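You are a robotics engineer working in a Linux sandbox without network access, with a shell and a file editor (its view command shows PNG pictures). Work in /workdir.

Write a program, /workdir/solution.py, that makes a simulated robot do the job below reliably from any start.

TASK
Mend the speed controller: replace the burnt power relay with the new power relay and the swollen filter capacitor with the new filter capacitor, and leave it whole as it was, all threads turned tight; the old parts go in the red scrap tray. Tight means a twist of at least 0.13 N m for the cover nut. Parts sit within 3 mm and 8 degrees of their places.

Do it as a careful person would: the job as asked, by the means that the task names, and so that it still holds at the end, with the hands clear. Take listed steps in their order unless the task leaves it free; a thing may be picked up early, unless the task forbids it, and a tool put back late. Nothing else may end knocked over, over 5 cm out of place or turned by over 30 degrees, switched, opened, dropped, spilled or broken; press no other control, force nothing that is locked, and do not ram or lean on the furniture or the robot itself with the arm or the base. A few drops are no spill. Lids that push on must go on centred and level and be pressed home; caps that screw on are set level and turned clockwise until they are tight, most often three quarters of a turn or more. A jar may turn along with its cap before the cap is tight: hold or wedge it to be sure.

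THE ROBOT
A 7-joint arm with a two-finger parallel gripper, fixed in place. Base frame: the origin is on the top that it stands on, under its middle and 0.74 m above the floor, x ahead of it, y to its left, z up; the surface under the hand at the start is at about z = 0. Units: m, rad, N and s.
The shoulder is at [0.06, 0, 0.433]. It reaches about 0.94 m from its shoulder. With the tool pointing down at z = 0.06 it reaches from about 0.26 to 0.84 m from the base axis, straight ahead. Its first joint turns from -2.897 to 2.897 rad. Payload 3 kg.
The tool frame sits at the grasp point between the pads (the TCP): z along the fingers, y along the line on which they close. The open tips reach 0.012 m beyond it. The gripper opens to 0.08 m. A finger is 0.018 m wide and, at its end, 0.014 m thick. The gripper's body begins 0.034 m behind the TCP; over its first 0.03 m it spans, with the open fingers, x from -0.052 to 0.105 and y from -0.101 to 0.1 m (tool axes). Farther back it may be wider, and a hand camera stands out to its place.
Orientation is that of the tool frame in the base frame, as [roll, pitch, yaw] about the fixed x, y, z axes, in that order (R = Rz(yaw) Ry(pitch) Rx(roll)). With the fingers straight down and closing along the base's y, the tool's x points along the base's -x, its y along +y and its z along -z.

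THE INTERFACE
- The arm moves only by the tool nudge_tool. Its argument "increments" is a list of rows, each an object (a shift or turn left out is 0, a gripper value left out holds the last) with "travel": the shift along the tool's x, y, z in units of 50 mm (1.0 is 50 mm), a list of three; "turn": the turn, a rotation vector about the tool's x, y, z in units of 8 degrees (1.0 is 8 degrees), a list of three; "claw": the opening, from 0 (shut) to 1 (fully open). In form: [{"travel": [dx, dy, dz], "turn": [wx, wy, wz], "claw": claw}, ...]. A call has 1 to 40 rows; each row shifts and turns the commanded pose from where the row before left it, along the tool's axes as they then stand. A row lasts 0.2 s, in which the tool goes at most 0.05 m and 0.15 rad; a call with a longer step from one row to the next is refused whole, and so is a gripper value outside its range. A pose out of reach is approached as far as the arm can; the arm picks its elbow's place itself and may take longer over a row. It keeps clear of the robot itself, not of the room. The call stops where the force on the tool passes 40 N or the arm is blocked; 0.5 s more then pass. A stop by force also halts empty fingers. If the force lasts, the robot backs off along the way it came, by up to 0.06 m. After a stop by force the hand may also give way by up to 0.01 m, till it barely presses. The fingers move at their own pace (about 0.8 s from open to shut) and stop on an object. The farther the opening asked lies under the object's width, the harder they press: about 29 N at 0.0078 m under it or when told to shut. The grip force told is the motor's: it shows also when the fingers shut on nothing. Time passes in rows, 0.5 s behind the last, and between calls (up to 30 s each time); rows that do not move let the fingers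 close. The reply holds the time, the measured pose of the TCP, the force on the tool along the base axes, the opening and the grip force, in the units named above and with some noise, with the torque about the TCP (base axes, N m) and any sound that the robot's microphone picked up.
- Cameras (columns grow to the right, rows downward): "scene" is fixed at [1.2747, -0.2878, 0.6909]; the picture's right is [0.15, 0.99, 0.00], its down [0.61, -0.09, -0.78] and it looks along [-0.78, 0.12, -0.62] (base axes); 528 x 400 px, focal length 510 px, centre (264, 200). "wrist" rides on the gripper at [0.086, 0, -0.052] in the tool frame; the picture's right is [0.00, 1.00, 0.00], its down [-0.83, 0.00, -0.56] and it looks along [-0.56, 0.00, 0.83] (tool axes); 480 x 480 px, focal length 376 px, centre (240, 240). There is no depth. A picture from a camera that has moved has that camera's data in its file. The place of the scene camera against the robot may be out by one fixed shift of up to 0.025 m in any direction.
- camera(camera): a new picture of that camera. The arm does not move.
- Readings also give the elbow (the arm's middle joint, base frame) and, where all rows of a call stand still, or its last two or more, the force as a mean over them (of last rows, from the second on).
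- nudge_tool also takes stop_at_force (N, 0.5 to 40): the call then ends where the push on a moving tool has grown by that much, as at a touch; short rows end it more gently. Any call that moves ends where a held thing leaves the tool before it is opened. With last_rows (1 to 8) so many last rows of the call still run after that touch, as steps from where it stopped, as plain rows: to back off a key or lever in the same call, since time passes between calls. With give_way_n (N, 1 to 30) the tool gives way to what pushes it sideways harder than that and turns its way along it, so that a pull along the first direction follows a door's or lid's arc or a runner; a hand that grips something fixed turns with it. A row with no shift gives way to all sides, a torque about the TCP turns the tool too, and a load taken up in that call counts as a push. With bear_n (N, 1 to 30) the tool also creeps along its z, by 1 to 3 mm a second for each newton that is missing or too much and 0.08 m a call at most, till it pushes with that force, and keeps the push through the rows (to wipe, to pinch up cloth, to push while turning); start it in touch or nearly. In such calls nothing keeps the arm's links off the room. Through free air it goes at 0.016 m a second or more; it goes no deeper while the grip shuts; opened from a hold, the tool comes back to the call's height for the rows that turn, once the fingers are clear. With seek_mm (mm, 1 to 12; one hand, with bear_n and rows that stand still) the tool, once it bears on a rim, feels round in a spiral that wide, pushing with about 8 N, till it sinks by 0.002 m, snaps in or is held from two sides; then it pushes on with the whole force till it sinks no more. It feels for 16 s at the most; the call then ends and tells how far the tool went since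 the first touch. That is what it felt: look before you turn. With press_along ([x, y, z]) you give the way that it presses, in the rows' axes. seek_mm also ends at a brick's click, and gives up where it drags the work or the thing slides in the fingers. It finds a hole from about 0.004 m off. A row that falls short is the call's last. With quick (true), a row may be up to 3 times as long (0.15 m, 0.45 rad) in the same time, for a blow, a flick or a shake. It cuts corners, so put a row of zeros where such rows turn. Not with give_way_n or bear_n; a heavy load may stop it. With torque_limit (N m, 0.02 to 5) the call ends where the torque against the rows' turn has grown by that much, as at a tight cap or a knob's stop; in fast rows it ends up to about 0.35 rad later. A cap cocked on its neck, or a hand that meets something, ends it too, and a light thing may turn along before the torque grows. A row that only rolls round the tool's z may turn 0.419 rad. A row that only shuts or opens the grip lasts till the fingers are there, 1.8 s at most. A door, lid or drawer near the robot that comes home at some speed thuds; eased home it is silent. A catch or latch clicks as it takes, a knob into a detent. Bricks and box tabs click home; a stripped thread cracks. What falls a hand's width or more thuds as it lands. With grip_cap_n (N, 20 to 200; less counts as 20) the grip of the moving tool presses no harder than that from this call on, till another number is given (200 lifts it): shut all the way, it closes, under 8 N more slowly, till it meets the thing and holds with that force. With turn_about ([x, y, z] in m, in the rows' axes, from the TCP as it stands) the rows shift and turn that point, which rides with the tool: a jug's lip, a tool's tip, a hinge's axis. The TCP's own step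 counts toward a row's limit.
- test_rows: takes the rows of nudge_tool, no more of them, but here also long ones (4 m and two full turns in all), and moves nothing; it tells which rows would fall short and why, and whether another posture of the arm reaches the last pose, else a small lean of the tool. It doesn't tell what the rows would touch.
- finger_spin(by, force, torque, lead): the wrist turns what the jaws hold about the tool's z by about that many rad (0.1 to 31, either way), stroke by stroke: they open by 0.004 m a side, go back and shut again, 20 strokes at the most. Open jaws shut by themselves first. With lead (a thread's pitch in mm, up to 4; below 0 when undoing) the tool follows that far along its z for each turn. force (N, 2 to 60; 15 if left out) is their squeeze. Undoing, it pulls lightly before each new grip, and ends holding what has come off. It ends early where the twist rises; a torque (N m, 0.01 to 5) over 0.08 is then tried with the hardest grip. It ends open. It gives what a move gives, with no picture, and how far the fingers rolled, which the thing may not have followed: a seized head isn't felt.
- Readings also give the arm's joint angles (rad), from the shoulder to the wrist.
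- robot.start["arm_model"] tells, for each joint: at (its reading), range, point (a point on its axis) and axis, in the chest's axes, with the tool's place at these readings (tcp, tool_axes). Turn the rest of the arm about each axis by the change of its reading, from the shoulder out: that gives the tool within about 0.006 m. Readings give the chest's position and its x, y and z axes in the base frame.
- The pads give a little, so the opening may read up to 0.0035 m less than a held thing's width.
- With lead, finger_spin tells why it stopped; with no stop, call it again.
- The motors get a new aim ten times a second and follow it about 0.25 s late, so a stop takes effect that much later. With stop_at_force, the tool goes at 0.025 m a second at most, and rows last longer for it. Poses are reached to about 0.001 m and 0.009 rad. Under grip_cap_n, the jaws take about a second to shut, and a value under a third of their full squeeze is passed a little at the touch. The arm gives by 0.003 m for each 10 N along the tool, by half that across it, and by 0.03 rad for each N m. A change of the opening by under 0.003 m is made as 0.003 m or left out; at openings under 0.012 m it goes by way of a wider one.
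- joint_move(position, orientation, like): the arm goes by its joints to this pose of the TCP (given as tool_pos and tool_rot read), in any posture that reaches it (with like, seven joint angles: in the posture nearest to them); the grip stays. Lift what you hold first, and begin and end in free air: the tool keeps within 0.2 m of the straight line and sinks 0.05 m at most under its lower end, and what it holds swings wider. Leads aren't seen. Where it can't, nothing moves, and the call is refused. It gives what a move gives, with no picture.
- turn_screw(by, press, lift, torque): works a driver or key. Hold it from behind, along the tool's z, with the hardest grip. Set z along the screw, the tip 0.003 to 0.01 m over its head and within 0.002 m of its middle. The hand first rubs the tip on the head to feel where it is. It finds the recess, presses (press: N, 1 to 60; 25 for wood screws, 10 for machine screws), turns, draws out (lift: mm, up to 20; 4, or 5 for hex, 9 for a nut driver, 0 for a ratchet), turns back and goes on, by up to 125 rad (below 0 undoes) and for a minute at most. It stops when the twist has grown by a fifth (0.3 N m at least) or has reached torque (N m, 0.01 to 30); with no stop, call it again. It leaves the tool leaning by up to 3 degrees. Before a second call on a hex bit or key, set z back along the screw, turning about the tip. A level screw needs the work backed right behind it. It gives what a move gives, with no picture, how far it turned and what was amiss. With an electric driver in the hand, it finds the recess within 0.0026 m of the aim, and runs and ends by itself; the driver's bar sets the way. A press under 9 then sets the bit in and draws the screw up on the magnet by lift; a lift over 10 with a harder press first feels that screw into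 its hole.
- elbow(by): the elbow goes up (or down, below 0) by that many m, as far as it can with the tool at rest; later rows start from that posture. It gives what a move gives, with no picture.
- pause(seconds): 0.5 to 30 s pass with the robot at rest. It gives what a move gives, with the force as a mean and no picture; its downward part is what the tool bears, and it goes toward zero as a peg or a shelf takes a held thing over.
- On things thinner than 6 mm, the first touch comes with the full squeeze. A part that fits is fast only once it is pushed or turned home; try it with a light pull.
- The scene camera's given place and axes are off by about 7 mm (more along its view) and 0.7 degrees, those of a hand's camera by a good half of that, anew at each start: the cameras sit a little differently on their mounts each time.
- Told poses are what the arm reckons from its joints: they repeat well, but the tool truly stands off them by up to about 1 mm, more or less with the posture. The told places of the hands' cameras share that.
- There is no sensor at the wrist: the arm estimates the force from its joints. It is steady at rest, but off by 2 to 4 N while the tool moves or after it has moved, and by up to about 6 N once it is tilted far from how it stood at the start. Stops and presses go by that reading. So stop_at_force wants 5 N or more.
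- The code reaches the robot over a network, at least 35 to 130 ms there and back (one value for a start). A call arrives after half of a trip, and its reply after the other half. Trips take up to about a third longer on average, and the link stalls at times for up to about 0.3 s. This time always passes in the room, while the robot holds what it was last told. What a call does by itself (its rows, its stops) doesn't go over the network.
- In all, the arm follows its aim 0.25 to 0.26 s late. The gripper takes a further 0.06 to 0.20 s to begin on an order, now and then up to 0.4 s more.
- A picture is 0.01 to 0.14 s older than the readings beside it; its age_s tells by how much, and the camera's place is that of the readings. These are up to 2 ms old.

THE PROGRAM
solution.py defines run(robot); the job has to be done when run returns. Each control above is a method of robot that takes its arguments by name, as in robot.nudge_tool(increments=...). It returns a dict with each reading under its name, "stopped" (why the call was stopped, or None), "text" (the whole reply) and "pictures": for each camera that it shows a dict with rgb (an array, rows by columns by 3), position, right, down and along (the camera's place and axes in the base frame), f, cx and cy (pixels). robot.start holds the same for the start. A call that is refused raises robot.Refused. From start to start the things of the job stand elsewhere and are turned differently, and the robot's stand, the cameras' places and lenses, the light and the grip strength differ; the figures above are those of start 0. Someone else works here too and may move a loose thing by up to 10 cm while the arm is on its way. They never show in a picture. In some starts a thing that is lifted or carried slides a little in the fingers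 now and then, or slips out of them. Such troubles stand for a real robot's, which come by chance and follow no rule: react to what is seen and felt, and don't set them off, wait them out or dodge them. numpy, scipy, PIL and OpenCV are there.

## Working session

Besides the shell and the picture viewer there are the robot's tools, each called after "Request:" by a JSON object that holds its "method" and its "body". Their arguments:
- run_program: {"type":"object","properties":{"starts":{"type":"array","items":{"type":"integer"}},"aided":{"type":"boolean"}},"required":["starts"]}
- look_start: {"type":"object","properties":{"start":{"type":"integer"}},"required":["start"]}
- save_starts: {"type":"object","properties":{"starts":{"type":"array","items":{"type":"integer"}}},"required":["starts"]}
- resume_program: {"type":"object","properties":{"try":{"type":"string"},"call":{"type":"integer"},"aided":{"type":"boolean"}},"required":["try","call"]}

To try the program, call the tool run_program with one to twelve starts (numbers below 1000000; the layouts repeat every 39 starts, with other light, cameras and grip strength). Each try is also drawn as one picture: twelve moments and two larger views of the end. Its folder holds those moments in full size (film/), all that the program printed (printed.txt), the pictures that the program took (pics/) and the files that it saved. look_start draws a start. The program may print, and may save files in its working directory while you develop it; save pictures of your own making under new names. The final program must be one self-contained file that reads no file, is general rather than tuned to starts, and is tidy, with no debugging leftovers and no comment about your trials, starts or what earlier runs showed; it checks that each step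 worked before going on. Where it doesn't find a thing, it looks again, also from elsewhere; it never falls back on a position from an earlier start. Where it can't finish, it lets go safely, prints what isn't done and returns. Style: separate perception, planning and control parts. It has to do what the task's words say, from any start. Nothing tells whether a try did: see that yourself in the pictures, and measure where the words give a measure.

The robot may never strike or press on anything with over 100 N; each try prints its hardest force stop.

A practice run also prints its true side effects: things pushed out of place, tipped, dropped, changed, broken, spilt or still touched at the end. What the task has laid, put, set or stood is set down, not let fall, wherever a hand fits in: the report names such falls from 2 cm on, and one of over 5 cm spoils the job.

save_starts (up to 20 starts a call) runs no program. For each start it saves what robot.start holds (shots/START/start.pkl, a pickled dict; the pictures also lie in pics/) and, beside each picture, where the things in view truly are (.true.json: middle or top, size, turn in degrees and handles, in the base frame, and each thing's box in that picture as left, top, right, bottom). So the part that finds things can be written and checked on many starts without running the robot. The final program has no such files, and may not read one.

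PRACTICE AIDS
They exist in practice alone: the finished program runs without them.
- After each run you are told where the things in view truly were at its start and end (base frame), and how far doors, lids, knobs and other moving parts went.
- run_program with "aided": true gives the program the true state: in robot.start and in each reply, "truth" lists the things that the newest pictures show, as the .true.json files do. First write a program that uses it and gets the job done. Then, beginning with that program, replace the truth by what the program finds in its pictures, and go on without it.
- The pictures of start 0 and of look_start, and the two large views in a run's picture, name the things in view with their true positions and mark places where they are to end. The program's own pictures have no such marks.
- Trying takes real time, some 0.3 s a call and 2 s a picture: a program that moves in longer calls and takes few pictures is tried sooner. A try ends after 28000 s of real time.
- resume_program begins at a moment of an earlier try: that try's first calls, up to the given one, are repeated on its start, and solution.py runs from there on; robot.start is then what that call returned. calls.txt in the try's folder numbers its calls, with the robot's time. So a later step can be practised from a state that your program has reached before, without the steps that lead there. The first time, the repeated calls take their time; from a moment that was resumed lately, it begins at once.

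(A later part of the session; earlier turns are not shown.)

```bash
cd /workdir; cat src/42_scout.py src/50_job.py src/40_arm.py
```

```text
class Scout:
    """Takes the cameras to where they see what is needed, and keeps the world up to date."""

    SWEEP = (0.28, 0.04, -0.15)

    def __init__(self, hand, start):
        self.hand, self.arm, self.planner, self.world = hand, hand.arm, hand.planner, hand.world
        self.cast, self.correction = colour_cast([start["pictures"]["wrist"]]), np.eye(4)
        self.told_mount = inverse(self.arm.pose) @ View(start["pictures"]["wrist"], self.cast).told

    @property
    def mount(self):
        return self.told_mount @ self.correction

    def snap(self):
        """A picture of the hand camera, blind where the fingers and their load show."""
        self.arm.rest()
        self.hand.check_load()
        view = View(self.arm.picture("wrist"), self.cast, self.correction)
        for finger in np.split(finger_points(self.arm.opening), 2):
            view.shade(view.blind, carry(self.arm.pose, finger))
        load = self.world.held()
        if load:
            view.shade(view.blind, Block(self.arm.pose @ load.in_hand, -load.kind.half, load.kind.half).edge_points())
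        return view

    def look_from(self, poses):
        views = []
        for pose in poses:
            self.hand.travel(pose)
            views.append(self.snap())
        return views

    def look_at(self, target, distance, tilts, **wishes):
        """A list with a view of the target, or an empty one if the camera gets to no place for it."""
        pose = self.planner.viewpoint(target, distance, self.arm.posture, self.mount, tilts, **wishes)
        if pose is not None and self.arm.opening < 0.07 and not self.world.held():
            self.arm.claw(self.arm.FULL_OPENING)
        return self.look_from([] if pose is None else [pose])

    def overview(self, y=-0.03, distance=0.4, tilts=(17, 26, 34), **wishes):
        sweep = sorted(self.SWEEP, reverse=carry(inverse(self.world.bench), self.arm.pose[:3, 3])[0] > 0.06)
        return [view for x in sweep
                for view in self.look_at(carry(self.world.bench, (x, y, 0.01)), distance, tilts, **wishes)]

    def sight_controller(self):
        """The bench frame, roughly: from the scene camera, or else from the hand camera's look round."""
        picture = self.arm.picture("scene")
        yield from find_controller([View(picture, colour_cast([picture]))])
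        for bearing in (0, -0.6, 0.6, -1.1, 1.1):
            self.world.bench = None
            target = carry(level((0, 0, 0), bearing), (0.66, 0, 0.05))
            yield from find_controller(self.look_at(target, 0.5, (0, 17, 34)))

    def find_bench(self):
        """Find the closed controller, calibrate the hand camera on it and map the bench."""
        world = self.world
        self.correction = np.eye(4)
        self.hand.rise(max(0.0, 0.36 - self.arm.pose[2, 3]), 0.15)
        for rough in self.sight_controller():
            world.assume_closed(rough)
            overview = self.overview()
            cast = colour_cast([{"rgb": view.rgb * self.cast} for view in overview])
            for view in overview:
                view.rgb *= np.float32(self.cast / cast)
            self.cast = cast
            benches = [bench for view in overview[1::-1] for bench in find_controller([view])]
            if benches:
                break
        else:
            raise Setback("the controller is nowhere to be seen")
        world.assume_closed(benches[0])
        world.leaflet = map_table(overview, world.bench)[2]
        views = self.look_from(self.planner.views_from_above(0.17) + self.planner.views_from_above(0.21, 0.06)[-1:])
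        correction, bench, matched = calibrate(views, world.bench)
        if matched < 0.7:
            raise Setback("the controller does not look as it should")
        self.correction = correction
        for view in overview:
            view.pose = view.told @ correction
        world.assume_closed(bench)
        world.chart, world.bare_table, world.leaflet = map_table(overview, bench)
        self.take_stock(overview)

    def follow_tray(self, views):
        """If the tray has been moved, look for it and take along what lay in it."""
        world, tray = self.world, self.world.tray
        if tray.pose is None or world.may_be_covered(tray) or not has_gone(tray, views, world):
            return
        moved = look_for(tray, views, world)
        for thing in world.loose():
            if moved is not None and thing is not tray and world.in_tray(thing.pose):
                ways = [moved @ level((0, 0, 0), yaw) @ inverse(tray.pose) for yaw in (0, np.pi)]
                thing.pose = max(ways, key=np.trace) @ thing.pose
        tray.pose = moved

    def update(self, things, views):
        """Strike off those of the things that have left their places, and search for all that are lost."""
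        for thing in things:
            if thing.pose is not None and not self.world.may_be_covered(thing) and has_gone(thing, views, self.world):
                thing.lose()
        for thing in things:
            if thing.pose is None:
                thing.find(look_for(thing, views, self.world))

    def take_stock(self, views):
        """Bring the loose things up to date, first those that may hide or hold others."""
        loose = self.world.loose()
        self.update([thing for thing in loose if thing.kind is COVER], views)
        self.follow_tray(views)
        self.update([thing for thing in loose if thing.kind is not COVER], views)

    def survey(self):
        """Look over the bench, and again from other sides as long as something is missing."""
        self.world.felt = []
        ahead, left = self.world.bench[:3, 0], self.world.bench[:3, 1]
        sides = [dict(), dict(y=0.03, distance=0.3, tilts=(0, 17), along=left),
                 dict(y=-0.12, distance=0.3, tilts=(0, 17), along=-ahead), dict(tilts=(-10, 0), along=ahead)]
        for side in sides:
            self.take_stock(self.overview(**side))
            if all(thing.pose is not None for thing in self.world.loose()):
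                return

    def require(self, thing):
        if thing.pose is None:
            self.survey()
        if thing.pose is None:
            raise Setback(f"the {thing.name} is nowhere to be seen")

    def inspect(self, thing):
        """Measure a loose thing from close by, from above and from both ends; give the views."""
        self.require(thing)
        distance = 0.3 if thing.kind in (COVER, TRAY) else 0.19
        views = self.look_at(thing.place, distance, (17, 34))
        for sign in (1, -1):
            thing.find(look_for(thing, views, self.world, thing.place))
            axis = thing.pose[:3, 2] if abs(thing.pose[2, 2]) < 0.7 else self.world.bench[:3, 0]
            ways = [unit(thing.place - view.eye) for view in views]
            axis = axis * np.sign(axis @ thing.place if sign > 0 or not ways else -axis @ ways[-1])
            views += self.look_at(thing.place, distance, (-15, 0), unlike=ways, along=axis)
        seen = look_for(thing, views, self.world, thing.place)
        thing.find(seen)
        if seen is None or has_gone(thing, views[-1:], self.world):
            thing.lose()
            raise Setback(f"the {thing.name} is not where it was")
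        if thing.kind is NUT and self.world.on_stud(thing):
            thing.fitted = True
            raise Setback(f"the {thing.name} sits on a stud and may have caught on its thread")
        return views

    def recheck(self, thing):
        """From where the hand hovers, make sure of a thing's place and correct it, if its colour can show."""
        study = Study([self.snap()], thing.kind, thing.place, self.world.obstacles(but=[thing]))
        if not study.likeness(thing.pose)[1]:
            return
        pose = study.fit(thing.pose, ON_THE_LEVEL)
        distance, angle = gap(pose, thing.pose)
        alike = study.matched(pose) > 0.45 or (thing.kind is not COVER and study.likeness(pose)[0] > 0.7)
        if not alike or distance > 0.008 or angle > 0.25:
            if not thing.fitted:
                thing.lose()
            raise Setback(f"the {thing.name} is not where it was")
        thing.pose = pose

    def measure_load(self):
        """Measure how the held thing lies in the fingers; tell how well the picture matches."""
        load = self.world.held()
        view = self.snap()
        view.pose, view.blind = self.mount, 0 * view.blind
        if load.kind is COVER:
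            for finger in np.split(finger_points(self.arm.opening), 2):
                view.shade(view.blind, finger)
        in_hand, matched = measure_in_jaws(view, load.kind, load.in_hand, -self.arm.pose[2, :3])
        self.hand.hold(load, self.hand.grasp, in_hand)
        return matched

    def measure_fixture(self, kind, pose, hovers, but=()):
        """The pose of something upright on the controller, as seen from poses close to those of the work."""
        blocks = [block for block in self.world.obstacles(but) if block.top > pose[2, 3] + 0.001]
        study = Study(self.look_from(hovers), kind, pose[:3, 3], blocks)
        found = study.fit(pose, UPRIGHT, (0.005, 0.003, 0.0015, 0.0008))
        return found if study.matched(found) > 0.45 else None


# ------------------------------------------------------------------------------------------------
# The job
# ------------------------------------------------------------------------------------------------

class Repair:
    """The steps of the job. Each may be begun anew from whatever state a setback has left."""

    TRIES = 10

    def __init__(self, robot):
        self.world = World()
        planner = TaskPlanner(Kinematics(robot.start), self.world)
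        self.hand = Hand(Arm(robot), planner, self.world)
        self.scout = Scout(self.hand, robot.start)
        self.mechanic = Mechanic(self.hand, self.scout)

    def steps(self):
        world = self.world
        first, second = world.nuts
        return [("find the controller", self.scout.find_bench),
                ("take off the first nut", lambda: self.take_off_nut(first)),
                ("take off the second nut", lambda: self.take_off_nut(second)),
                ("take off the cover", self.set_cover_aside),
                ("scrap the burnt relay", lambda: self.scrap(world.old_relay)),
                ("fit the new relay", lambda: self.fit(world.new_relay, RELAY_SOCKET, RELAY_PLACE)),
                ("scrap the swollen capacitor", lambda: self.scrap(world.old_capacitor)),
                ("fit the new capacitor", lambda: self.fit(world.new_capacitor, CAPACITOR_SOCKET, CAPACITOR_PLACE)),
                ("put the cover back", self.close),
                ("tighten the first nut", lambda: self.fasten(first)),
                ("tighten the second nut", lambda: self.fasten(second)),
                ("check the bench", self.check)]

    def take_off_nut(self, nut):
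        if nut.fitted:
            self.mechanic.unscrew(nut)
            self.mechanic.put_down(self.mechanic.parking(nut))
        else:
            self.scout.inspect(nut)
            if self.world.on_controller(nut):
                self.mechanic.bring(nut, self.mechanic.parking(nut))

    def set_cover_aside(self):
        """See to it that the cover lies apart from the controller and all other things."""
        cover = self.world.cover
        self.scout.survey()
        self.scout.require(cover)
        if not self.hand.planner.lies_clear(cover):
            if not cover.fitted:
                self.scout.inspect(cover)
            self.mechanic.bring(cover, self.mechanic.parking(cover))

    def scrap(self, part):
        """Lay an old part in the tray; one that has fallen into it is taken up and set down anew."""
        planner = self.hand.planner
        self.scout.survey()
        self.scout.require(self.world.tray)
        if not part.fitted:
            self.scout.inspect(part)
        spots = planner.tray_spots(part)

        def goals_for(grasp):
            return planner.goals_on(spots, part.kind, grasp)

        if not self.world.in_tray(part.pose):
            self.mechanic.bring(part, goals_for)
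        elif part.has_fallen:
            self.mechanic.try_to_bring(part, goals_for)

    def fit(self, part, socket, place):
        if not part.fitted:
            self.mechanic.plug_in(part, socket, place)

    def close(self):
        if not self.world.cover.fitted:
            self.set_cover_aside()
            self.mechanic.refit_cover()

    def fasten(self, nut):
        if nut.fitted:
            strokes = self.mechanic.come_to_nut(nut, undoing=False)
        else:
            strokes = self.mechanic.start_nut(nut)
        self.mechanic.tighten(nut, strokes)

    def check(self):
        for part in (self.world.old_relay, self.world.old_capacitor):
            self.scrap(part)

    def attempt(self, name, step):
        """Try a step until it works, a limited number of times; tell whether it did.

        An unforeseen error counts as a setback, so that the hand still lets go safely.
        """
        for tries in range(self.TRIES):
            try:
                if tries:
                    self.mechanic.let_go(anywhere=tries > 1)
                step()
                return True
            except Exception as setback:
                print(f"{name}: {setback}")
        return False

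    def carry_out(self):
        """Do all steps; give the names of those that are not done."""
        steps = self.steps()
        while steps and self.attempt(*steps[0]):
            steps.pop(0)
        if steps:
            self.attempt("let go", lambda: self.mechanic.let_go(anywhere=True))
        return [name for name, _ in steps]


def run(robot):
    repair = Repair(robot)
    left = repair.carry_out()
    print("Not done: " + "; ".join(left) if left else "The controller is mended.")
# ------------------------------------------------------------------------------------------------
# Control
# ------------------------------------------------------------------------------------------------

class Arm:
    """Sends the moves, and keeps the latest readings and the commanded pose (the aim)."""

    FULL_OPENING = 0.08
    GIVE = 0.03  # rad for each N m

    def __init__(self, robot):
        self.robot = robot
        self.sounds = ""
        self.note(robot.start)
        self.aim = self.pose

    def note(self, reply):
        self.pose = frame(reply["tool_pos"], Rotation.from_euler("xyz", reply["tool_rot"]).as_matrix())
        self.posture = np.array(reply["joint angles"])
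        self.opening = reply["opening"]
        self.sounds += str(reply.get("heard", ""))
        self.stopped = reply["stopped"]

    def call(self, control, **arguments):
        try:
            self.note(getattr(self.robot, control)(**arguments))
        except self.robot.Refused as refusal:
            raise Setback(f"a move was refused ({refusal})")

    def follow(self, path, claw=None, rest=0, **options):
        """Set the jaws, run through the poses and rest for some rows; tell whether nothing stopped the hand."""
        poses = [self.aim, *path]
        steps = [inverse(start) @ end for start, end in zip(poses, poses[1:])]
        rows = [{"travel": (step[:3, 3] / 0.05).round(7).tolist(),
                 "turn": (turn_vector(step[:3, :3]) / (8 * DEG)).round(7).tolist()} for step in steps] + [{}] * rest
        if claw is not None:
            rows.insert(0, {"claw": min(1.0, claw / self.FULL_OPENING)})
        for first in range(0, len(rows), 40):
            self.call("nudge_tool", increments=rows[first:first + 40], **options)
            if self.stopped:
                way = unit(poses[-1][:3, 3] - poses[0][:3, 3] + 1e-12)
                on_line = shifted(poses[-1], way * (way @ (self.pose[:3, 3] - poses[-1][:3, 3])))
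                self.aim = on_line if "line" in self.stopped else self.pose
                return False
        self.aim = poses[-1]
        return True

    @staticmethod
    def line(start, goal, speed):
        """The poses, one for each row, on the straight way to a goal."""
        distance, angle = gap(start, goal)
        count = 1 + int(max(distance / (0.2 * speed), angle / 0.12))
        whole = np.r_[goal[:3, 3] - start[:3, 3], turn_vector(goal[:3, :3] @ start[:3, :3].T)]
        return [nudged(start, share * whole) for share in np.linspace(0, 1, count + 1)[1:]]

    def glide(self, goal, speed=0.1, **options):
        return self.follow(self.line(self.aim, goal, speed), **options)

    def trust_readings(self, share):
        """In free air, put part of what the hand is off its aim down to the reckoning of the aim."""
        off = np.r_[self.pose[:3, 3] - self.aim[:3, 3], turn_vector(self.pose[:3, :3] @ self.aim[:3, :3].T)]
        self.aim = nudged(self.aim, share * off)

    def swing(self, path, posture):
        """Go to the path's end by the joints, or along it by rows if that is refused; tell whether it got there."""
        goal = path[-1]
        try:
            self.call("joint_move", position=goal[:3, 3].tolist(), like=posture.tolist(),
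                      orientation=Rotation.from_matrix(goal[:3, :3]).as_euler("xyz").tolist())
            self.aim = goal
        except Setback:
            self.follow([pose for start, end in zip([self.aim] + path, path) for pose in self.line(start, end, 0.15)])
        distance, angle = gap(self.pose, goal)
        if self.stopped or distance > 0.01 or angle > 0.1:
            self.aim = self.pose
            return False
        return True

    def claw(self, opening, **options):
        self.follow([], claw=opening, **options)

    def rest(self, rows=1):
        self.follow([], rest=rows)

    def picture(self, camera):
        return self.robot.camera(camera=camera)["pictures"][camera]


class Hand:
    """Moves the hand among the things, and knows whether it still holds its load."""

    def __init__(self, arm, planner, world):
        self.arm, self.planner, self.world = arm, planner, world
        self.grasp = None

    def check_load(self):
        load = self.world.held()
        if load and self.arm.opening < self.grasp.width - 0.007:
            load.pose, load.has_fallen = self.arm.pose @ load.in_hand, True
            load.lose()
            raise Setback(f"the {load.name} slipped out of the fingers")

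    def check_move(self, arrived):
        if not arrived and self.world.held():
            self.arm.rest(2)
        self.check_load()
        if not arrived:
            raise Setback("the hand did not get through")

    def travel(self, goal):
        """Go round or over all that is in the way."""
        for pose, posture in self.planner.route(self.arm.posture, goal, self.arm.opening):
            path = self.planner.kinematics.forward(self.planner.sweep(self.arm.posture, posture))[0]
            self.check_move(self.arm.swing([*path[2:-2:2], pose], posture))

    def move(self, goal, speed=0.1, **options):
        """Go straight through free air."""
        self.check_move(self.arm.glide(goal, speed, **options))

    def rise(self, height=HOVER, speed=0.06):
        self.move(shifted(self.arm.aim, height * Z), speed)

    def steady(self, goal):
        """Come to rest in free air, as exactly at the goal as the joints' friction allows."""
        self.move(goal, 0.05, rest=2)
        for _ in range(3):
            if np.linalg.norm((self.arm.pose - goal)[:2, 3]) < 0.0004:
                break
            self.arm.trust_readings(0.5)
            self.move(goal, rest=2)

    def lower(self, goal, beyond=0.0, force=6):
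        """Feel the way down to the goal, and up to so far beyond it; give the height that is left."""
        for target, speed in ((shifted(goal, 0.006 * Z), 0.025), (shifted(goal, -beyond * Z), 0.008)):
            stops = []
            while self.arm.aim[2, 3] > target[2, 3] and not self.arm.glide(target, speed, stop_at_force=force):
                self.check_load()
                stops.append(self.arm.pose[2, 3] - goal[2, 3])
                if stops[-1] < 0.0015 or (len(stops) > 1 and stops[-2] - stops[-1] < 0.001):
                    return stops[-1]
        self.check_load()
        return self.arm.pose[2, 3] - goal[2, 3]

    def grip(self, thing, grasp):
        """Shut the jaws on a thing; standing askew, they may turn it straight or hold it by its edges."""
        self.arm.claw(0.0, rest=1)
        held = self.arm.opening + 0.001
        if not grasp.width - 0.003 < held < grasp.span + 0.003:
            raise Setback(f"the jaws missed the {thing.name}")
        turned = grasp.askew * (held < (grasp.width + grasp.span) / 2)
        self.hold(thing, grasp, inverse(self.arm.pose) @ nudged(thing.pose, np.r_[0, 0, 0, turned * Z]))

    def hold(self, thing, grasp, in_hand):
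        self.grasp, thing.fitted = grasp, False
        thing.in_hand = grasp.in_hand = in_hand

    def release(self):
        load = self.world.held()
        load.pose, load.in_hand, load.has_fallen = self.arm.pose @ load.in_hand, None, False
        self.arm.claw(self.arm.opening + 0.001 + RELEASE_PLAY, rest=1)
```

```bash
cd /workdir; cat src/44_skills.py
```

```text
class Mechanic:
    """The skills of the repair. Each checks its own outcome and raises a Setback if it has failed."""

    MOST_TURNING, THREAD_TURNING = 60.0, 39.0
    NUT_OPENING = 0.033
    TIGHT_TWIST = 0.16

    def __init__(self, hand, scout):
        self.hand, self.scout = hand, scout
        self.arm, self.planner, self.world = hand.arm, hand.planner, hand.world

    # Taking and putting down

    def pick(self, thing, grasp):
        """Take a thing from above, square to its top, and lift it clear."""
        self.planner.failed_grips.append(grasp.tool(thing.pose))
        above = HOVER * thing.pose[:3, :3] @ thing.kind.up(thing.pose)
        self.hand.travel(shifted(grasp.tool(thing.pose), above))
        self.arm.claw(grasp.opening)
        self.scout.recheck(thing)
        self.hand.move(shifted(grasp.tool(thing.pose), above))
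        if self.hand.lower(grasp.tool(thing.pose)) > 0.003:
            raise Setback(f"something is in the way to the {thing.name}")
        height = STUD_TOP - 0.012 if thing.kind is COVER and not self.planner.lies_clear(thing) else 0.035
        self.hand.grip(thing, grasp)
        self.planner.failed_grips.pop()
        self.hand.rise(height, 0.03)
        self.scout.measure_load()

    def goal_for_load(self, goals_for, height):
        grasp = self.hand.grasp
        return self.planner.goal_from(self.arm.posture, self.world.held(), grasp, goals_for(grasp), height)

    def hangs_well(self, seat):
        """Measure the load once more; tell whether it can still be brought to its seat."""
        return (self.scout.measure_load() > 0.45
                and np.isfinite(self.planner.least_cost(self.world.held(), self.hand.grasp, [(seat, 0)])))

    def put_down(self, goals_for):
        """Set the held thing down at the best of its goals."""
        world, load, grasp = self.world, self.world.held(), self.hand.grasp
        goal = self.goal_for_load(goals_for, 0.035)
        self.hand.travel(shifted(grasp.tool(goal), 0.035 * Z))
        if world.in_tray(goal) and has_gone(world.tray, [self.scout.snap()], world):
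            self.scout.survey()
            raise Setback("the scrap tray is not where it was")
        self.scout.measure_load()
        floor = goal[2, 3] - load.kind.extent(goal)
        hanging = self.arm.aim @ load.in_hand
        drop = hanging[2, 3] - load.kind.extent(hanging) - floor
        if self.hand.lower(shifted(self.arm.aim, -drop * Z), beyond=0.005) > 0.008:
            world.felt.append(Block(goal, -load.kind.half - 0.015, load.kind.half + 0.015))
            raise Setback(f"something is in the way under the {load.name}")
        self.hand.release()
        load.pose = load.kind.resting(load.pose, floor)
        self.hand.rise(0.045)

    def parking(self, thing):
        """A function that gives, for a grasp, the goals at which a thing may wait."""
        if thing.kind is COVER:
            goals = self.planner.cover_goals(thing)
            return lambda grasp: goals
        spots = self.planner.spots(thing)
        return lambda grasp: self.planner.goals_on(spots, thing.kind, grasp)

    def transfer(self, thing, grasps, goals_for):
        """Take the thing and set it down at a goal; tell whether there was a way to."""
        grasp = self.planner.choose(thing, grasps, goals_for)
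        if grasp:
            self.pick(thing, grasp)
            self.put_down(goals_for)
        return grasp is not None

    def try_to_bring(self, thing, goals_for):
        """Carry the thing, the way up it is, to one of the goals; tell whether there was a way to."""
        kind, pose = thing.kind, thing.pose
        if self.transfer(thing, grasps_on(kind, pose, SMALL_TILTS), goals_for):
            return True
        awkward = grasps_on(kind, pose, ALL_TILTS, askews=(0, 14, -14, 28, -28), raises=(0, 0.004, 0.008))
        return not thing.fitted and kind is not COVER and self.transfer(thing, awkward, goals_for)

    def bring(self, thing, goals_for):
        if not self.try_to_bring(thing, goals_for):
            raise Setback(f"the hand finds no way to move the {thing.name}")

    def lay_better(self, thing, goals_for, tilts):
        """Give a thing that is not upright a quarter turn, or else move it to where the next grasp is easier."""
        kind, flat = thing.kind, thing.kind.resting(thing.pose, 0.0)
        if thing.upright:
            following = self.planner.serving(thing, grasps_on(kind, flat, tilts), goals_for)
        elif self.transfer(thing, grasps_on(kind, thing.pose, QUARTER_TURN_TILTS, True), self.parking(thing)):
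            return
        else:
            following = grasps_on(kind, flat, (-33, 50), quarter_turn=True)
        goals = self.planner.staging_goals(thing, following)
        self.bring(thing, lambda grasp: goals)

    def take_upright(self, thing, goals_for, tilts=SMALL_TILTS):
        """Take a loose thing so that it can be brought upright to a goal, standing it up first if need be."""
        for _ in range(6):
            self.scout.survey()
            views = self.scout.inspect(thing)
            if thing.upright:
                old = self.world.old_one.get(thing)
                if old and is_worn(thing, views):
                    thing.pose, old.pose = old.pose, thing.pose
                    raise Setback(f"what was taken for the {thing.name} is the {old.name}")
                if thing.kind is RELAY and lettering_side(thing, views) < 0:
                    thing.pose = thing.pose @ level((0, 0, 0), np.pi)
                grasp = self.planner.choose(thing, grasps_on(thing.kind, thing.pose, tilts), goals_for)
                if grasp:
                    return self.pick(thing, grasp)
            self.lay_better(thing, goals_for, tilts)
        raise Setback(f"the {thing.name} could not be stood up")

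    def let_go(self, anywhere):
        """After a setback: draw the hand back and set down what it holds, if need be right below."""
        self.arm.rest(2)
        self.hand.check_load()
        load = self.world.held()
        if not load:
            self.arm.claw(max(0.03, self.arm.opening + 0.006))
        self.hand.rise(np.clip(0.16 - self.arm.pose[2, 3], 0, 0.075))
        if load:
            self.scout.measure_load()
            try:
                self.put_down(self.parking(load))
            except Setback:
                if not (anywhere and self.world.held()):
                    raise
                self.hand.lower(shifted(self.arm.aim, -self.arm.aim[2, 3] * Z))
                self.hand.release()
                self.hand.rise()

    # The parts that plug in

    def plug_in(self, part, socket, place):
        """Fetch a new part and press it into its socket."""
        def seats(pose):
            yaws = np.arange(0, 360, 20) * DEG if part.kind.is_round else [0]
            return lambda grasp: [(pose @ level((0, 0, part.kind.half[2]), yaw), 0) for yaw in yaws]

        pose = self.world.bench @ frame((*place, BOARD_TOP))
        self.take_upright(part, seats(pose))
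        grasp = self.hand.grasp
        seat = self.goal_for_load(seats(pose), HOVER)
        hover = shifted(grasp.tool(seat), HOVER * Z)
        found = self.scout.measure_fixture(
            socket, pose, [self.planner.side_view(hover, seat[:3, 3], grasp.width), hover])
        if found is None:
            raise Setback(f"the socket for the {part.name} does not show")
        seat = found @ inverse(pose) @ seat
        if not self.hangs_well(seat):
            raise Setback(f"the {part.name} has slid in the fingers")
        self.hand.move(shifted(grasp.tool(seat), HOVER * Z))
        self.arm.sounds = ""
        self.find_way_in(seat, SOCKET_TOP - BOARD_TOP)
        self.hand.release()
        self.hand.rise(0.03)
        part.pose, part.fitted = seat, self.press_home(carry(seat, part.kind.half[2] * Z))
        self.hand.rise()
        if not part.fitted:
            raise Setback(f"the {part.name} did not click home")

    def press_home(self, top):
        """Press on a part's top with shut fingers, harder each time; tell whether it has clicked."""
        axes = self.arm.aim[:3, :3]
        lowest = (np.clip(-0.2 * axes[2, 0], -0.007, 0.007), 0, 0.012)
        touch = frame(top - axes @ lowest, axes)
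        self.hand.move(shifted(touch, 0.008 * Z), claw=0.0)
        for force in (16, 26, 34):
            self.arm.glide(shifted(touch, -0.02 * Z), 0.008, stop_at_force=force)
            self.hand.move(shifted(touch, 0.004 * Z), 0.03)
            if "snap" in self.arm.sounds:
                return True
        return False

    def find_way_in(self, seat, depth):
        """Lower the load into a seat that is so deep, trying round about if it meets the rim."""
        for offset in np.vstack([(0, 0), circle(0.0011, 6), circle(0.0021, 10)]):
            above = shifted(self.hand.grasp.tool(seat), (*offset, depth + 0.004))
            self.hand.lower(above)
            self.hand.steady(above)
            if self.hand.lower(shifted(self.arm.aim, -(depth + 0.004) * Z), beyond=0.002, force=8) < 0.0032:
                return
        raise Setback(f"the {self.world.held().name} does not go in")

    # The cover

    def refit_cover(self):
        """Fetch the cover and lower it over the studs."""
        world, cover = self.world, self.world.cover
        board = self.scout.measure_fixture(
            BOARD, world.bench @ frame((0, 0, BOARD_TOP)), self.planner.views_from_above(0.17)[::2])
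        if board is None:
            raise Setback("the board does not show")
        world.set_bench(level((*board[:2, 3], 0), yaw_of(board)))
        seat = world.bench @ frame((0, 0, COVER_SEAT))
        self.take_upright(cover, lambda grasp: [(seat, 0)])
        grasp = self.hand.grasp
        self.hand.travel(shifted(grasp.tool(seat), (STUD_TOP - 0.008) * Z))
        self.scout.measure_load()
        self.hand.move(shifted(grasp.tool(seat), (STUD_TOP - 0.008) * Z))
        self.find_way_in(seat, 0.014)
        self.scout.measure_load()
        if self.arm.pose[2, 3] - grasp.tool(seat)[2, 3] > 0.004:
            raise Setback("the cover does not go down")
        self.hand.release()
        cover.pose, cover.fitted = seat, True
        self.hand.rise()

    # The nuts

    def pull(self):
        """Pull lightly at a nut; tell whether it comes along."""
        start, before = self.arm.aim, self.arm.pose[2, 3]
        self.arm.glide(shifted(start, 0.0028 * Z), rest=1)
        free = self.arm.pose[2, 3] - before > 0.0016
        if free:
            free = self.arm.glide(shifted(start, 0.008 * Z), 0.008, stop_at_force=6)
        if not free:
            self.arm.glide(start)
        return free

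    def stroke(self, strokes, place, start, angle):
        """Open the jaws round the nut, go to the start heading, grip and turn by the angle."""
        heading = np.arctan2(-self.arm.aim[0, 1], self.arm.aim[1, 1])
        back = (start - strokes.low) - ((heading - strokes.low + 1) % (2 * np.pi) - 1)
        done = self.arm.follow(strokes.arc(self.arm.aim, place, back), claw=self.NUT_OPENING)
        self.arm.trust_readings(0.5)
        pose = strokes.pose(place, start)
        done = done and self.arm.glide(pose)
        done = done and self.arm.follow(strokes.arc(pose, place, angle), claw=0.0)
        if not done:
            raise Setback(f"the hand was stopped at the nut ({self.arm.stopped})")
        if abs(self.arm.opening - 0.021) > 0.003:
            raise Setback("the jaws missed the nut")

    def measure_nut(self, nut, strokes, headings):
        """Measure a nut on its stud, from above it at these headings."""
        self.arm.claw(self.NUT_OPENING)
        found = self.scout.measure_fixture(
            NUT, nut.pose, [shifted(strokes.pose(nut.place, heading), HOVER * Z) for heading in headings], [nut])
        if found is None:
            nut.lose()
            raise Setback(f"the {nut.name} is not on its stud")
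        nut.pose = found

    def come_to_nut(self, nut, undoing):
        """Bring the open jaws round a nut on its stud; give the strokes for it."""
        strokes = self.planner.strokes(nut, nut.place)
        headings = (strokes.high, strokes.low) if undoing else (strokes.low, strokes.high)
        self.measure_nut(nut, strokes, headings)
        pose = strokes.pose(nut.place, headings[1])
        self.hand.move(shifted(pose, HOVER * Z))
        if self.hand.lower(pose) > 0.002:
            raise Setback(f"something is in the way to the {nut.name}")
        return strokes

    def unscrew(self, nut):
        """Undo a nut and lift it off its stud."""
        strokes = self.come_to_nut(nut, undoing=True)
        for _ in range(int(self.MOST_TURNING / strokes.span) + 1):
            self.stroke(strokes, nut.place, strokes.low, strokes.span)
            in_hand = inverse(self.arm.pose) @ nut.pose
            nut.pose = shifted(nut.pose, THREAD_PITCH * strokes.span / (2 * np.pi) * Z)
            if nut.place[2] > NUT_SEAT + 0.003 and self.pull():
                self.hand.hold(nut, Grasp(in_hand, 2 * NUT.half[0], Z), in_hand)
                self.hand.rise(0.025)
                self.scout.measure_load()
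                return
        raise Setback(f"the {nut.name} does not come off")

    def start_nut(self, nut):
        """Fetch a nut, set it on a stud and turn it until the thread has caught; give the strokes."""
        tip = self.world.free_stud()
        strokes = self.planner.strokes(nut, tip[:3, 3])
        on_tip = (NUT_ON_TIP - STUD_TOP) * Z

        def seats(grasp):
            yaw = strokes.high - np.arctan2(-grasp.in_hand[1, 0], grasp.in_hand[1, 1])
            return [(level(tip[:3, 3] + on_tip, yaw), 0)]

        self.take_upright(nut, seats, [strokes.tilt / DEG])
        grasp = self.hand.grasp
        seat = self.goal_for_load(seats, HOVER)
        hover = shifted(grasp.tool(seat), HOVER * Z)
        found = self.scout.measure_fixture(STUD, tip, [strokes.arc(hover, tip[:3, 3], -strokes.span)[-1], hover])
        if found is None:
            raise Setback("a stud does not show")
        seat[:2, 3] = found[:2, 3]
        if not self.hangs_well(seat):
            raise Setback(f"the {nut.name} has slid in the fingers")
        self.hand.move(shifted(grasp.tool(seat), HOVER * Z))
        self.hand.lower(shifted(grasp.tool(seat), 0.005 * Z))
        self.hand.steady(shifted(grasp.tool(seat), 0.005 * Z))
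        if self.hand.lower(shifted(self.arm.aim, -0.005 * Z), beyond=0.003) > 0.003:
            raise Setback(f"the {nut.name} does not sit on its stud")
        pressed = shifted(self.arm.aim, (self.arm.pose[2, 3] - self.arm.aim[2, 3] - 0.001) * Z)
        self.arm.glide(pressed)
        self.arm.follow(strokes.arc(self.arm.aim, seat[:3, 3], -strokes.span))
        self.hand.check_load()
        nut.pose, nut.in_hand, nut.fitted = seat, None, True
        return strokes

    def creep(self, strokes, place, steps):
        """Turn clockwise in small steps; give for each the twist that the wrist's lag stands for."""
        lags = []
        for _ in range(steps):
            self.arm.follow(strokes.arc(self.arm.aim, place, -0.025))
            lags.append(turn_vector(self.arm.pose[:3, :3] @ self.arm.aim[:3, :3].T)[2])
        return np.array(lags) / self.arm.GIVE

    def resisting_twist(self, strokes, place):
        """The twist that a nut withstands. It comes in waves as the pads slip over the nut's ribs."""
        self.stroke(strokes, place, strokes.high, -0.25)
        loaded = np.convolve(self.creep(strokes, place, 24), np.ones(6) / 6, "valid").max()
        self.arm.follow(strokes.arc(self.arm.aim, place, 0.6), claw=self.NUT_OPENING)
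        self.arm.follow(strokes.arc(self.arm.aim, place, -0.15))
        return loaded - self.creep(strokes, place, 12).mean()

    def tighten(self, nut, strokes):
        """Turn a nut until the fingers slip on it; make sure of the twist and that it is down on the cover."""
        for turned in np.arange(strokes.span, self.MOST_TURNING, strokes.span):
            self.stroke(strokes, nut.place, strokes.high, -strokes.span)
            drop = min(THREAD_PITCH * strokes.span / (2 * np.pi), max(0.0, nut.place[2] - NUT_SEAT))
            nut.pose = shifted(nut.pose, -drop * Z)
            tight = turned >= self.THREAD_TURNING and self.resisting_twist(strokes, nut.place) > self.TIGHT_TWIST
            if tight:
                break
        self.hand.rise()
        self.measure_nut(nut, strokes, (strokes.high, strokes.low))
        if nut.place[2] > NUT_SEAT + 0.003:
            self.unscrew(nut)
            raise Setback(f"the {nut.name} has not gone down its thread")
        if not tight:
            raise Setback(f"the {nut.name} does not come tight")
```

```bash
cd /workdir; cat dev/data.py; cat dev/trace.py; cat dev/t35.py; ls runs 2>/dev/null | tail -15; ls
```

```text
import pickle,glob,numpy as np,cv2
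def load(run,s): return pickle.load(open(glob.glob(f'/workdir/runs/{run:03d}_start{s}/**/data.pkl',recursive=True)[0],'rb'))
def mont(ims,cols,out='/workdir/tmp/m1.png',size=None):
    ims=[cv2.resize(i,(size,size*i.shape[0]//i.shape[1]),interpolation=cv2.INTER_AREA if size<i.shape[1] else cv2.INTER_CUBIC) if size else i for i in ims]
    h=max(i.shape[0] for i in ims); w=max(i.shape[1] for i in ims); M=np.zeros(((len(ims)+cols-1)//cols*h,cols*w,3),np.uint8)
    for k,i in enumerate(ims): M[k//cols*h:k//cols*h+i.shape[0],k%cols*w:k%cols*w+i.shape[1]]=i
    cv2.imwrite(out,M[:,:,::-1])
def overlay(view,kind,pose,im=None,col=(255,255,0),z=1):
    import sol
    if im is None: im=cv2.resize(np.uint8(np.clip(view.rgb,0,255)),None,fx=z,fy=z,interpolation=cv2.INTER_CUBIC)
    for solid,c in kind.marks:
        e=solid.border(sol.carry(sol.inverse(pose),view.eye),c)
        for a,b in (view.project(sol.carry(pose,e))+0.5)*z-0.5: cv2.line(im,np.int32(a*16),np.int32(b*16),col,1,cv2.LINE_AA,4)
    return im
def crop(view,kind,pose,half=0.025,size=200):
    c=view.project(pose[:3,3]); r=half*view.scale(pose[:3,3]); z=max(1,int(round(size/(2*r))))
    im=overlay(view,kind,pose,z=z); P=int(r*z)+2; im=cv2.copyMakeBorder(im,P,P,P,P,0); u,v=np.clip(np.int32(c*z),0,479*z)
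    return cv2.resize(im[v:v+2*P,u:u+2*P],(size,size))
def snaps(run,s,base=None):
    """the snaps of a try, each with its View"""
    import sol,json
    d=base or f'/workdir/runs/{run:03d}_start{s}'
    S=pickle.load(open(d+'/snaps.pkl','rb')); fs=sorted(glob.glob(d+'/pics/*_wrist.png'),key=lambda f:int(f.split('/')[-1].split('_')[0]))
    fs=[f for f in fs if not f.endswith('/000_wrist.png')]
    for x,f in zip(S,fs):
        x['file']=f
    return S
def view_of(x):
    import sol,json
    j=json.load(open(x['file'][:-3]+'json')); j=dict(j); j['rgb']=cv2.imread(x['file'])[:,:,::-1].copy()
    v=sol.View(j,x['cast'],x['corr']); v.blind=np.unpackbits(x['blind']).reshape(480,480); return v
def world_of(x):
    import sol
    w=sol.World(); w.bench,w.leaflet=x['bench'],x['leaflet']
    for t in w.things: t.pose,t.in_hand,t.fitted=x['world'][t.name]
    return w
def rebuild(run,s,call):
    """world, planner, snap at the last snap up to that call"""
    import sol
    d=f'/workdir/runs/{run:03d}_start{s}'
    x=[x for x in snaps(run,s) if x['call']<=call][-1]
    st=pickle.load(open(sorted(glob.glob(d+'/state*.pkl'),key=lambda f:int(f.split('state')[-1][:-4]))[1],'rb'))
    w=world_of(x); w.chart=sol.bench_chart(w.bench,0.003); w.bare_table=st['w']['bare_table']
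    return w,sol.TaskPlanner(sol.Kinematics(st['start']),w),x,st
NAMES={'cover':'vented cover','first nut':'cover nut','second nut':'cover nut','burnt relay':'burnt power relay','swollen capacitor':'swollen filter capacitor','new relay':'new power relay','new capacitor':'new filter capacitor','scrap tray':'scrap tray'}
def patch(x,point,half=0.025,size=200,label=None,v=None):
    v=v or view_of(x); point=np.array(point); r=int(half*v.scale(point)); u=np.int32(v.project(point))
    if (u<0).any() or (u>479).any(): return None
    c=cv2.resize(cv2.copyMakeBorder(np.uint8(np.clip(v.rgb,0,255)),r,r,r,r,0)[u[1]:u[1]+2*r,u[0]:u[0]+2*r],(size,size),interpolation=cv2.INTER_CUBIC)
    cv2.putText(c,str(label if label is not None else x['call']),(2,12),0,0.45,(255,255,0),1); return c


# ---- development tail ----
import pickle,os,sys,time,traceback,copy,builtins
RESUMES={1380:('028_start40',854),626:('028_start65',384),506:('028_start69',216)}
STOP_AFTER=None
_L=open('log.txt','w',buffering=1); _S=dict(calls=0,clock=0,truth={},depth=0,snaps=[],rep=None,last=None)
np.set_printoptions(precision=1,suppress=True,linewidth=200)
def log(*a): builtins.print(f"{_S['calls']:4d} {_S['clock']:6.1f} "+'  '*_S['depth']+' '.join(str(x) for x in a),file=_L)
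def print(*a):
    if sys.exc_info()[0] not in (None,Setback): log('Traceback',traceback.format_exc()); builtins.print('CRASH',traceback.format_exc()[-200:])
    log('PRINT',*a); _S['np']=_S.get('np',0)+1
    if 'Not done' in str(a[0]) or 'mended' in str(a[0]): builtins.print(str(a[0])[:60],f"{_S['clock']:.0f}s setbacks {_S['np']-1}")
NAMES={'cover':'vented cover','first nut':'cover nut','second nut':'cover nut','burnt relay':'burnt power relay','swollen capacitor':'swollen filter capacitor','new relay':'new power relay','new capacitor':'new filter capacitor','scrap tray':'scrap tray'}
class Spy:
    def __init__(s,r): s.r=r; s.start=r.start; s.Refused=r.Refused
    def __getattr__(s,n):
        def f(**k):
            try: rep=getattr(s.r,n)(**k)
            except s.r.Refused as e: log('! REFUSED',n,str(e)[:80],k if n=='joint_move' else ''); raise
            _S['calls']+=1; _S['clock']=rep.get('clock',_S['clock'])
            if n=='camera': _S['truth']=rep.get('truth') or []
            else:
                _S['last']=rep
                if rep['stopped'] or rep.get('heard') or 'short' in rep['text']: log('!',n,(rep['stopped'] or '')[:70],rep.get('heard') or '','SHORT '+rep['text'][:200] if 'short' in rep['text'] else '','F',rep['wrist_force'],'z',rep['tool_pos'][2],'o',rep['opening'])
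            return rep
        return f
def B(p):
    w=_S['rep'].world
    if p is None: return 'None'
    if w.bench is None: return str(p[:3,3]*1000)
    l=inverse(w.bench)@p; return f'{l[:3,3]*1000} up{np.degrees(np.arccos(np.clip(l[2,2],-1,1))):.0f} yaw{yaw_of(l)/DEG:.0f}'
def err(th,pose=None):
    pose=pose if pose is not None else (th.pose if th.in_hand is None else _S['rep'].hand.arm.pose@th.in_hand)
    if pose is None: return f'{th.name} LOST'
    c=[t for t in _S['truth'] if t['name']==NAMES[th.name]]
    if not c: return f'{th.name} {B(pose)}'
    p=pose[:3,3]+(0.007*pose[:3,2] if th.kind is COVER else 0); t=min(c,key=lambda t:np.linalg.norm(p-t['centre']))
    return f"{th.name} {B(pose)} err{(p-t['centre'])*1000} t{t['tilt']}"
def wrap(cls,name,after=None):
    f=getattr(cls,name)
    def g(self,*a,**k):
        log(name,*[x.name for x in a if isinstance(x,Thing)]); _S['depth']+=1
        try:
            r=f(self,*a,**k)
            if after: log('=',after(self,r,*a,**k))
            return r
        finally: _S['depth']-=1
    setattr(cls,name,g)
def post(cls,name,after):
    f=getattr(cls,name)
    def g(self,*a,**k):
        r=f(self,*a,**k); t=after(self,r,*a,**k)
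        if t: log(name,t)
        return r
    setattr(cls,name,g)
def _snap(s,v):
    w=s.world; _S['snaps'].append(dict(call=_S['calls'],by=[f.name for f in traceback.extract_stack() if f.name not in ('g','<lambda>')][-7:-1],tool=s.arm.pose,q=s.arm.posture,opening=s.arm.opening,truth=_S['truth'],cast=s.cast,corr=s.correction,blind=np.packbits(v.blind),
        world={t.name:(t.pose,t.in_hand,t.fitted) for t in w.things},bench=w.bench,leaflet=w.leaflet))
post(Scout,'snap',_snap)
post(Study,'matched',lambda s,r,p:_S.update(m=round(r,2)))
for n in ('pick','put_down','lay_better','let_go','plug_in','refit_cover','unscrew','start_nut','tighten','take_upright'): wrap(Mechanic,n)
wrap(Scout,'find_bench',lambda s,r:f"{s.correction[:3,3]*1000} m{_S['m']} cast {s.cast.round(2).tolist()}")
post(Scout,'take_stock',lambda s,r,v:' | '.join(err(t) for t in s.world.loose()))
wrap(Scout,'inspect',lambda s,r,t:err(t))
post(Scout,'recheck',lambda s,r,t:f"{err(t)} m{_S['m']}")
post(Scout,'measure_load',lambda s,r:(lambda t:f"{t.in_hand[:3,3]*1000} pitch{np.degrees(np.arctan2(t.in_hand[0,2],-t.in_hand[2,2])):.1f} m{r:.2f} {err(t)}")(s.world.held()))
post(Scout,'measure_fixture',lambda s,r,k,p,*a:f"{B(r)} moved {None if r is None else (r-p)[:3,3]*1000} m{_S['m']}")
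post(Hand,'lower',lambda s,r,g,*a,**k:f"left {r*1000:.1f} off{(s.arm.pose-g)[:2,3]*1000} F{_S['last']['wrist_force']}")
post(Hand,'grip',lambda s,r,t,g:f"o{s.arm.opening} f{_S['last']['finger_force']} tilt{np.degrees(np.arcsin(s.arm.pose[2,0])):.0f} askew{g.askew/DEG:.0f} planned{g.in_hand[:3,3]*1000}")
post(Hand,'release',lambda s,r:f"{B(s.arm.pose)}")
post(Mechanic,'creep',lambda s,r,*a:' '.join(f'{x*100:.0f}' for x in r))
post(Mechanic,'pull',lambda s,r:f"{r}")
post(Mechanic,'stroke',lambda s,r,k,p,a,b:f"{b:.1f} off{(s.arm.pose-s.arm.aim)[:3,3]*1000} F{_S['last']['wrist_force']} o{s.arm.opening}")
post(TaskPlanner,'strokes',lambda s,r,*a:f"tilt{r.tilt/DEG:.0f} span{r.span:.1f}")
post(Mechanic,'resisting_twist',lambda s,r,*a:f"{r:.3f}")
_iw=is_worn
def is_worn(p,v):
    x=_iw(p,v); log('worn',x); return x
DROP=0.0
_tr=Hand.travel
def travel(s,goal):
    load=s.world.held()
    if 'rng' not in _S: _S['rng']=np.random.default_rng(int(_S['start']['pictures']['wrist']['rgb'].sum())+SEED)
    g=_S['rng']
    if load and g.random()<DROP and _S.get('drops',0)<6:
        _S['drops']=_S.get('drops',0)+1
        r=s.planner.route(s.arm.posture,goal,s.arm.opening); k=g.integers(len(r))
        for pose,q in r[:k]: s.arm.swing([pose],q)
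        q=s.arm.posture+(r[k][1]-s.arm.posture)*g.random(); pose=s.planner.kinematics.forward(q[None])[0][0]
        s.arm.swing([pose],q); log('INJECT',load.name,B(s.arm.pose@load.in_hand))
        s.arm.claw(s.arm.opening+0.007,rest=2); s.arm.claw(0.0,rest=1); s.check_load()
    return _tr(s,goal)
Hand.travel=travel
SEED=1
NUTLOG=False
_st=Mechanic.stroke
def stroke(s,k,p,a,b):
    _st(s,k,p,a,b)
    if NUTLOG and b<0:
        s.arm.picture('scene'); c=[t for t in _S['truth'] if t['name']=='cover nut' and np.linalg.norm(p-t['centre'])<0.02]
        log('  nut',[(t['centre'][2],t['yaw'],t['tilt']) for t in c])
        _S['k']=_S.get('k',0)+1
        if _S['k']==4:
            s.resisting_twist(k,p)
Mechanic.stroke=stroke
_ti=Mechanic.tighten
def tighten(s,*a): _S['k']=0; return _ti(s,*a)
Mechanic.tighten=tighten
_ls=lettering_side
def lettering_side(r,v):
    x=_ls(r,v); log('lettering',round(float(x),4)); return x
_attempt=Repair.attempt
def attempt(self,name,step):
    arm=self.hand.arm; r=arm.robot; arm.robot=None; pickle.dump(self,open(f"state{_S['calls']}.pkl",'wb')) if False else pickle.dump(dict(things={t.name:(t.pose,t.in_hand,t.fitted) for t in self.world.things},w={k:getattr(self.world,k) for k in ('bench','leaflet','bare_table')},cast=self.scout.cast,corr=self.scout.correction,mount=self.scout.told_mount,aim=arm.aim,step=name,start=_S['start']),open(f"state{_S['calls']}.pkl",'wb')); arm.robot=r
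    log('STEP',name); _S['depth']=1
    try: ok=_attempt(self,name,step)
    finally: _S['depth']=0; pickle.dump(_S['snaps'],open('snaps.pkl','wb'))
    if name==STOP_AFTER: raise SystemExit
    return ok
Repair.attempt=attempt
def run(robot):
    spy=Spy(robot); st=None; RESUME=None
    if robot.start['clock']>5: RESUME=RESUMES[min(RESUMES,key=lambda c:abs(c-robot.start['clock']))]
    if RESUME:
        import glob
        st=pickle.load(open(f'/workdir/runs/{RESUME[0]}/state{RESUME[1]}.pkl','rb')); _S['calls']=RESUME[1]; spy.start=st['start']
    _S['start']=spy.start
    rep=_S['rep']=Repair(spy)
    if st:
        for t in rep.world.things: t.pose,t.in_hand,t.fitted=st['things'][t.name]
        for k,v in st['w'].items(): setattr(rep.world,k,v)
        rep.world.chart=bench_chart(rep.world.bench,0.003); rep.scout.cast,rep.scout.correction=st['cast'],st['corr']; rep.hand.arm.aim=st['aim']; rep.hand.arm.rest()
        steps=rep.steps(); steps=steps[[n for n,_ in steps].index(st['step']):]; rep.steps=lambda:steps
    try:
        left=rep.carry_out()
        print("Not done: " + "; ".join(left) if left else "The controller is mended.")
    except SystemExit: pass
    except Exception: log(traceback.format_exc()); builtins.print('CRASH',traceback.format_exc()[-300:])
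import pickle,sys,numpy as np,cv2,sol
from data import *
from t32 import groups
D=pickle.load(open('../tmp/s1.pkl','rb')); ims=[]
for key in ((28,44,466),(28,39,303),(26,29,289)):
    d=[d for d in D if (d['run'],d['s'],d['call'])==key and d['name']=='new relay'][0]
    S=[x for x in snaps(*key[:2]) if x['call']<=key[2]][-3:]; views=[view_of(x) for x in S]; w=world_of(S[-1])
    R=sorted(d['R'],key=lambda r:-r[0]); g=[r for r in R if r[3][2,2]>0.9][0]; b=[r for r in R if r[3][2,2]<0.7][0]
    print(key,np.round(g[:3],2),np.round(b[:3],2),b[3][:3,2].round(1),((b[3]-g[3])[:3,3]*1000).round())
    for v in views:
        ims.append(crop(v,sol.RELAY,g[3],0.03,150)); ims.append(crop(v,sol.RELAY,b[3],0.03,150))
        rgb=v.rgb; v.rgb=np.dstack([v.tint('orange'),0*v.tint('orange'),v.tint('black')])*255; t=v.tints
        ims.append(crop(v,sol.RELAY,g[3],0.03,150)); v.rgb=rgb
mont(ims,9)
029_start40
030_start65
031_start69
032_start78
032_start79
032_start80
032_start81
032_start82
032_start83
032_start84
032_start85
032_start86
032_start87
032_start88
032_start89
dev
pics
runs
shots
solution.py
src
start0
tmp
```

```bash
cd /workdir; cat dev/lg.sh dev/sb.sh dev/mk.sh; cat dev/t33.py dev/t34.py
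```

```text
#!/bin/bash
# lg.sh run start from to [width]
f=$(printf "/workdir/runs/%03d_start%d/log.txt" $1 $2)
awk -v a=${3:-0} -v b=${4:-99999} '$1>=a && $1<=b' $f | sed 's/stopped in row [0-9]*: the force on the tool changed by as much as was aske*d*/touch/; s/nudge_tool //; s/  */ /g; s/\[ /[/g' | grep -v "${SKIP:-^$}" | cut -c1-${5:-150}
#!/bin/bash
# sb.sh run: setbacks of all starts of a run
for d in $(ls -d /workdir/runs/$(printf %03d $1)_start* | sort -V); do echo "== ${d##*_}"; grep -E 'PRINT|Traceback|INJECT' $d/log.txt | sed 's/  */ /g; s/PRINT //' | awk '{k=$0; sub(/^ ?[0-9]+ [0-9.]+ /,"",k); if(k==p){n++}else{if(p!="")print c" "substr(p,1,110)(n>1?" x"n:""); p=k;n=1;c=$1}} END{print c" "substr(p,1,60)(n>1?" x"n:"")}' | grep -v 'is mended' | sed 's/ slipped out of the fingers/ SLIP/; s/ is not where it was/ GONE/'; done
#!/bin/bash
# mk.sh [tail]: build dev/sol.py (pure) and solution.py (pure + tail)
cd /workdir; cat src/[0-9]*.py > dev/sol.py; cat dev/sol.py $1 > solution.py; python3 -m pyflakes dev/sol.py 2>/dev/null | head
import sys,importlib,numpy as np,pickle,os
from data import *
import sol
from multiprocessing import Pool
from t32 import groups
def one(a):
    run,s=a; res=[]
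    try: S=snaps(run,s)
    except Exception: return res
    nov={}
    for key,g in groups(S):
      G=[S[i] for i in g]; x=G[-1]; views=None
      for name in NAMES_:
        pose,ih,fit=x['world'][name]
        trs=[q for y in G for q in y['truth'] if q['name']==NAMES[name]]
        if fit or ih is not None or not trs: continue
        if name.endswith('nut'):
            if pose is None: continue
            trs.sort(key=lambda q:np.linalg.norm(pose[:3,3]-q['centre']))
        tr=trs[0]; c=np.array(tr['centre'])
        views=views or [view_of(y) for y in G]
        if key=='in' and (pose is None or np.linalg.norm(views[-1].project(c)-[240,200])>40): continue
        if key=='ov':
            nov[name]=nov.get(name,0)+1
            if nov[name]>1 and tr['tilt']<150: continue
        w=world_of(x); t=[t for t in w.things if t.name==name][0]; t.pose=None
        R=[(*st.likeness(p),st.matched(p),p,p[2,3]-t.kind.extent(p)-w.floor_under(p[:3,3],t)) for st,p in sol.small_sightings(t,views,w,c if key=='in' else None)]
        res.append(dict(run=run,s=s,call=x['call'],key=key,name=name,tilt=tr['tilt'],c=c,R=R))
    return res
NAMES_=['new relay','new capacitor','first nut','second nut','burnt relay','swollen capacitor']
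if __name__=='__main__':
    J=[(28,s) for s in (69,44,45,46,47,54,42,39,40,50,65)]+[(26,s) for s in (12,15,20,21,23,24,25,26,27,28,29,30)]+[(27,s) for s in (31,32,33,34,35,36,37,38,4,9)]
    with Pool(2) as p: out=sum(p.imap(one,J),[])
    pickle.dump(out,open(sys.argv[1],'wb'))
import pickle,sys,numpy as np
D=pickle.load(open(sys.argv[1],'rb'))
def up(p): return np.degrees(np.arccos(np.clip(p[2,2],-1,1)))
for a in sys.argv[2:]:
    wgt,fl=map(float,a.split(','))
    print('weight',wgt,fl); M={}
    for d in D:
        if d['key']=='ov' and not d['name'].startswith('new') and not d['name'].endswith('nut'): continue
        R=[r for r in d['R'] if r[1]>0.4 and r[0]>0.5]
        tl=d['tilt']
        good=[r for r in R if np.linalg.norm(r[3][:3,3]-d['c'])<0.004 and abs(up(r[3])-tl)<20]
        sc=lambda r:r[0]+wgt*r[2]-fl*np.clip((abs(r[4])-0.002)/0.003,0,1)
        k=(d['name'].replace('first ','').replace('second ',''),d['key'],int(round(tl/90)))
        if not good: M.setdefault(k,[]).append((-9 if R else np.nan,d)); continue
        g=max(good,key=sc)
        bad=[r for r in R if r[3][:3,2]@g[3][:3,2]<0.7 or np.linalg.norm(r[3][:3,3]-g[3][:3,3])>0.012]
        M.setdefault(k,[]).append((sc(g)-max([sc(r) for r in bad],default=0),d))
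    for k in sorted(M):
        v=np.array([m for m,_ in M[k]]); f=np.sort(v[v>-9])
        print(' ',*k,len(v),'lost',np.isnan(v).sum(),'wrong',(v==-9).sum(),f[:5].round(2),*[f"{d['run']}/{d['s']}/{d['call']}" for m,d in M[k] if m<0.05][:3])
```

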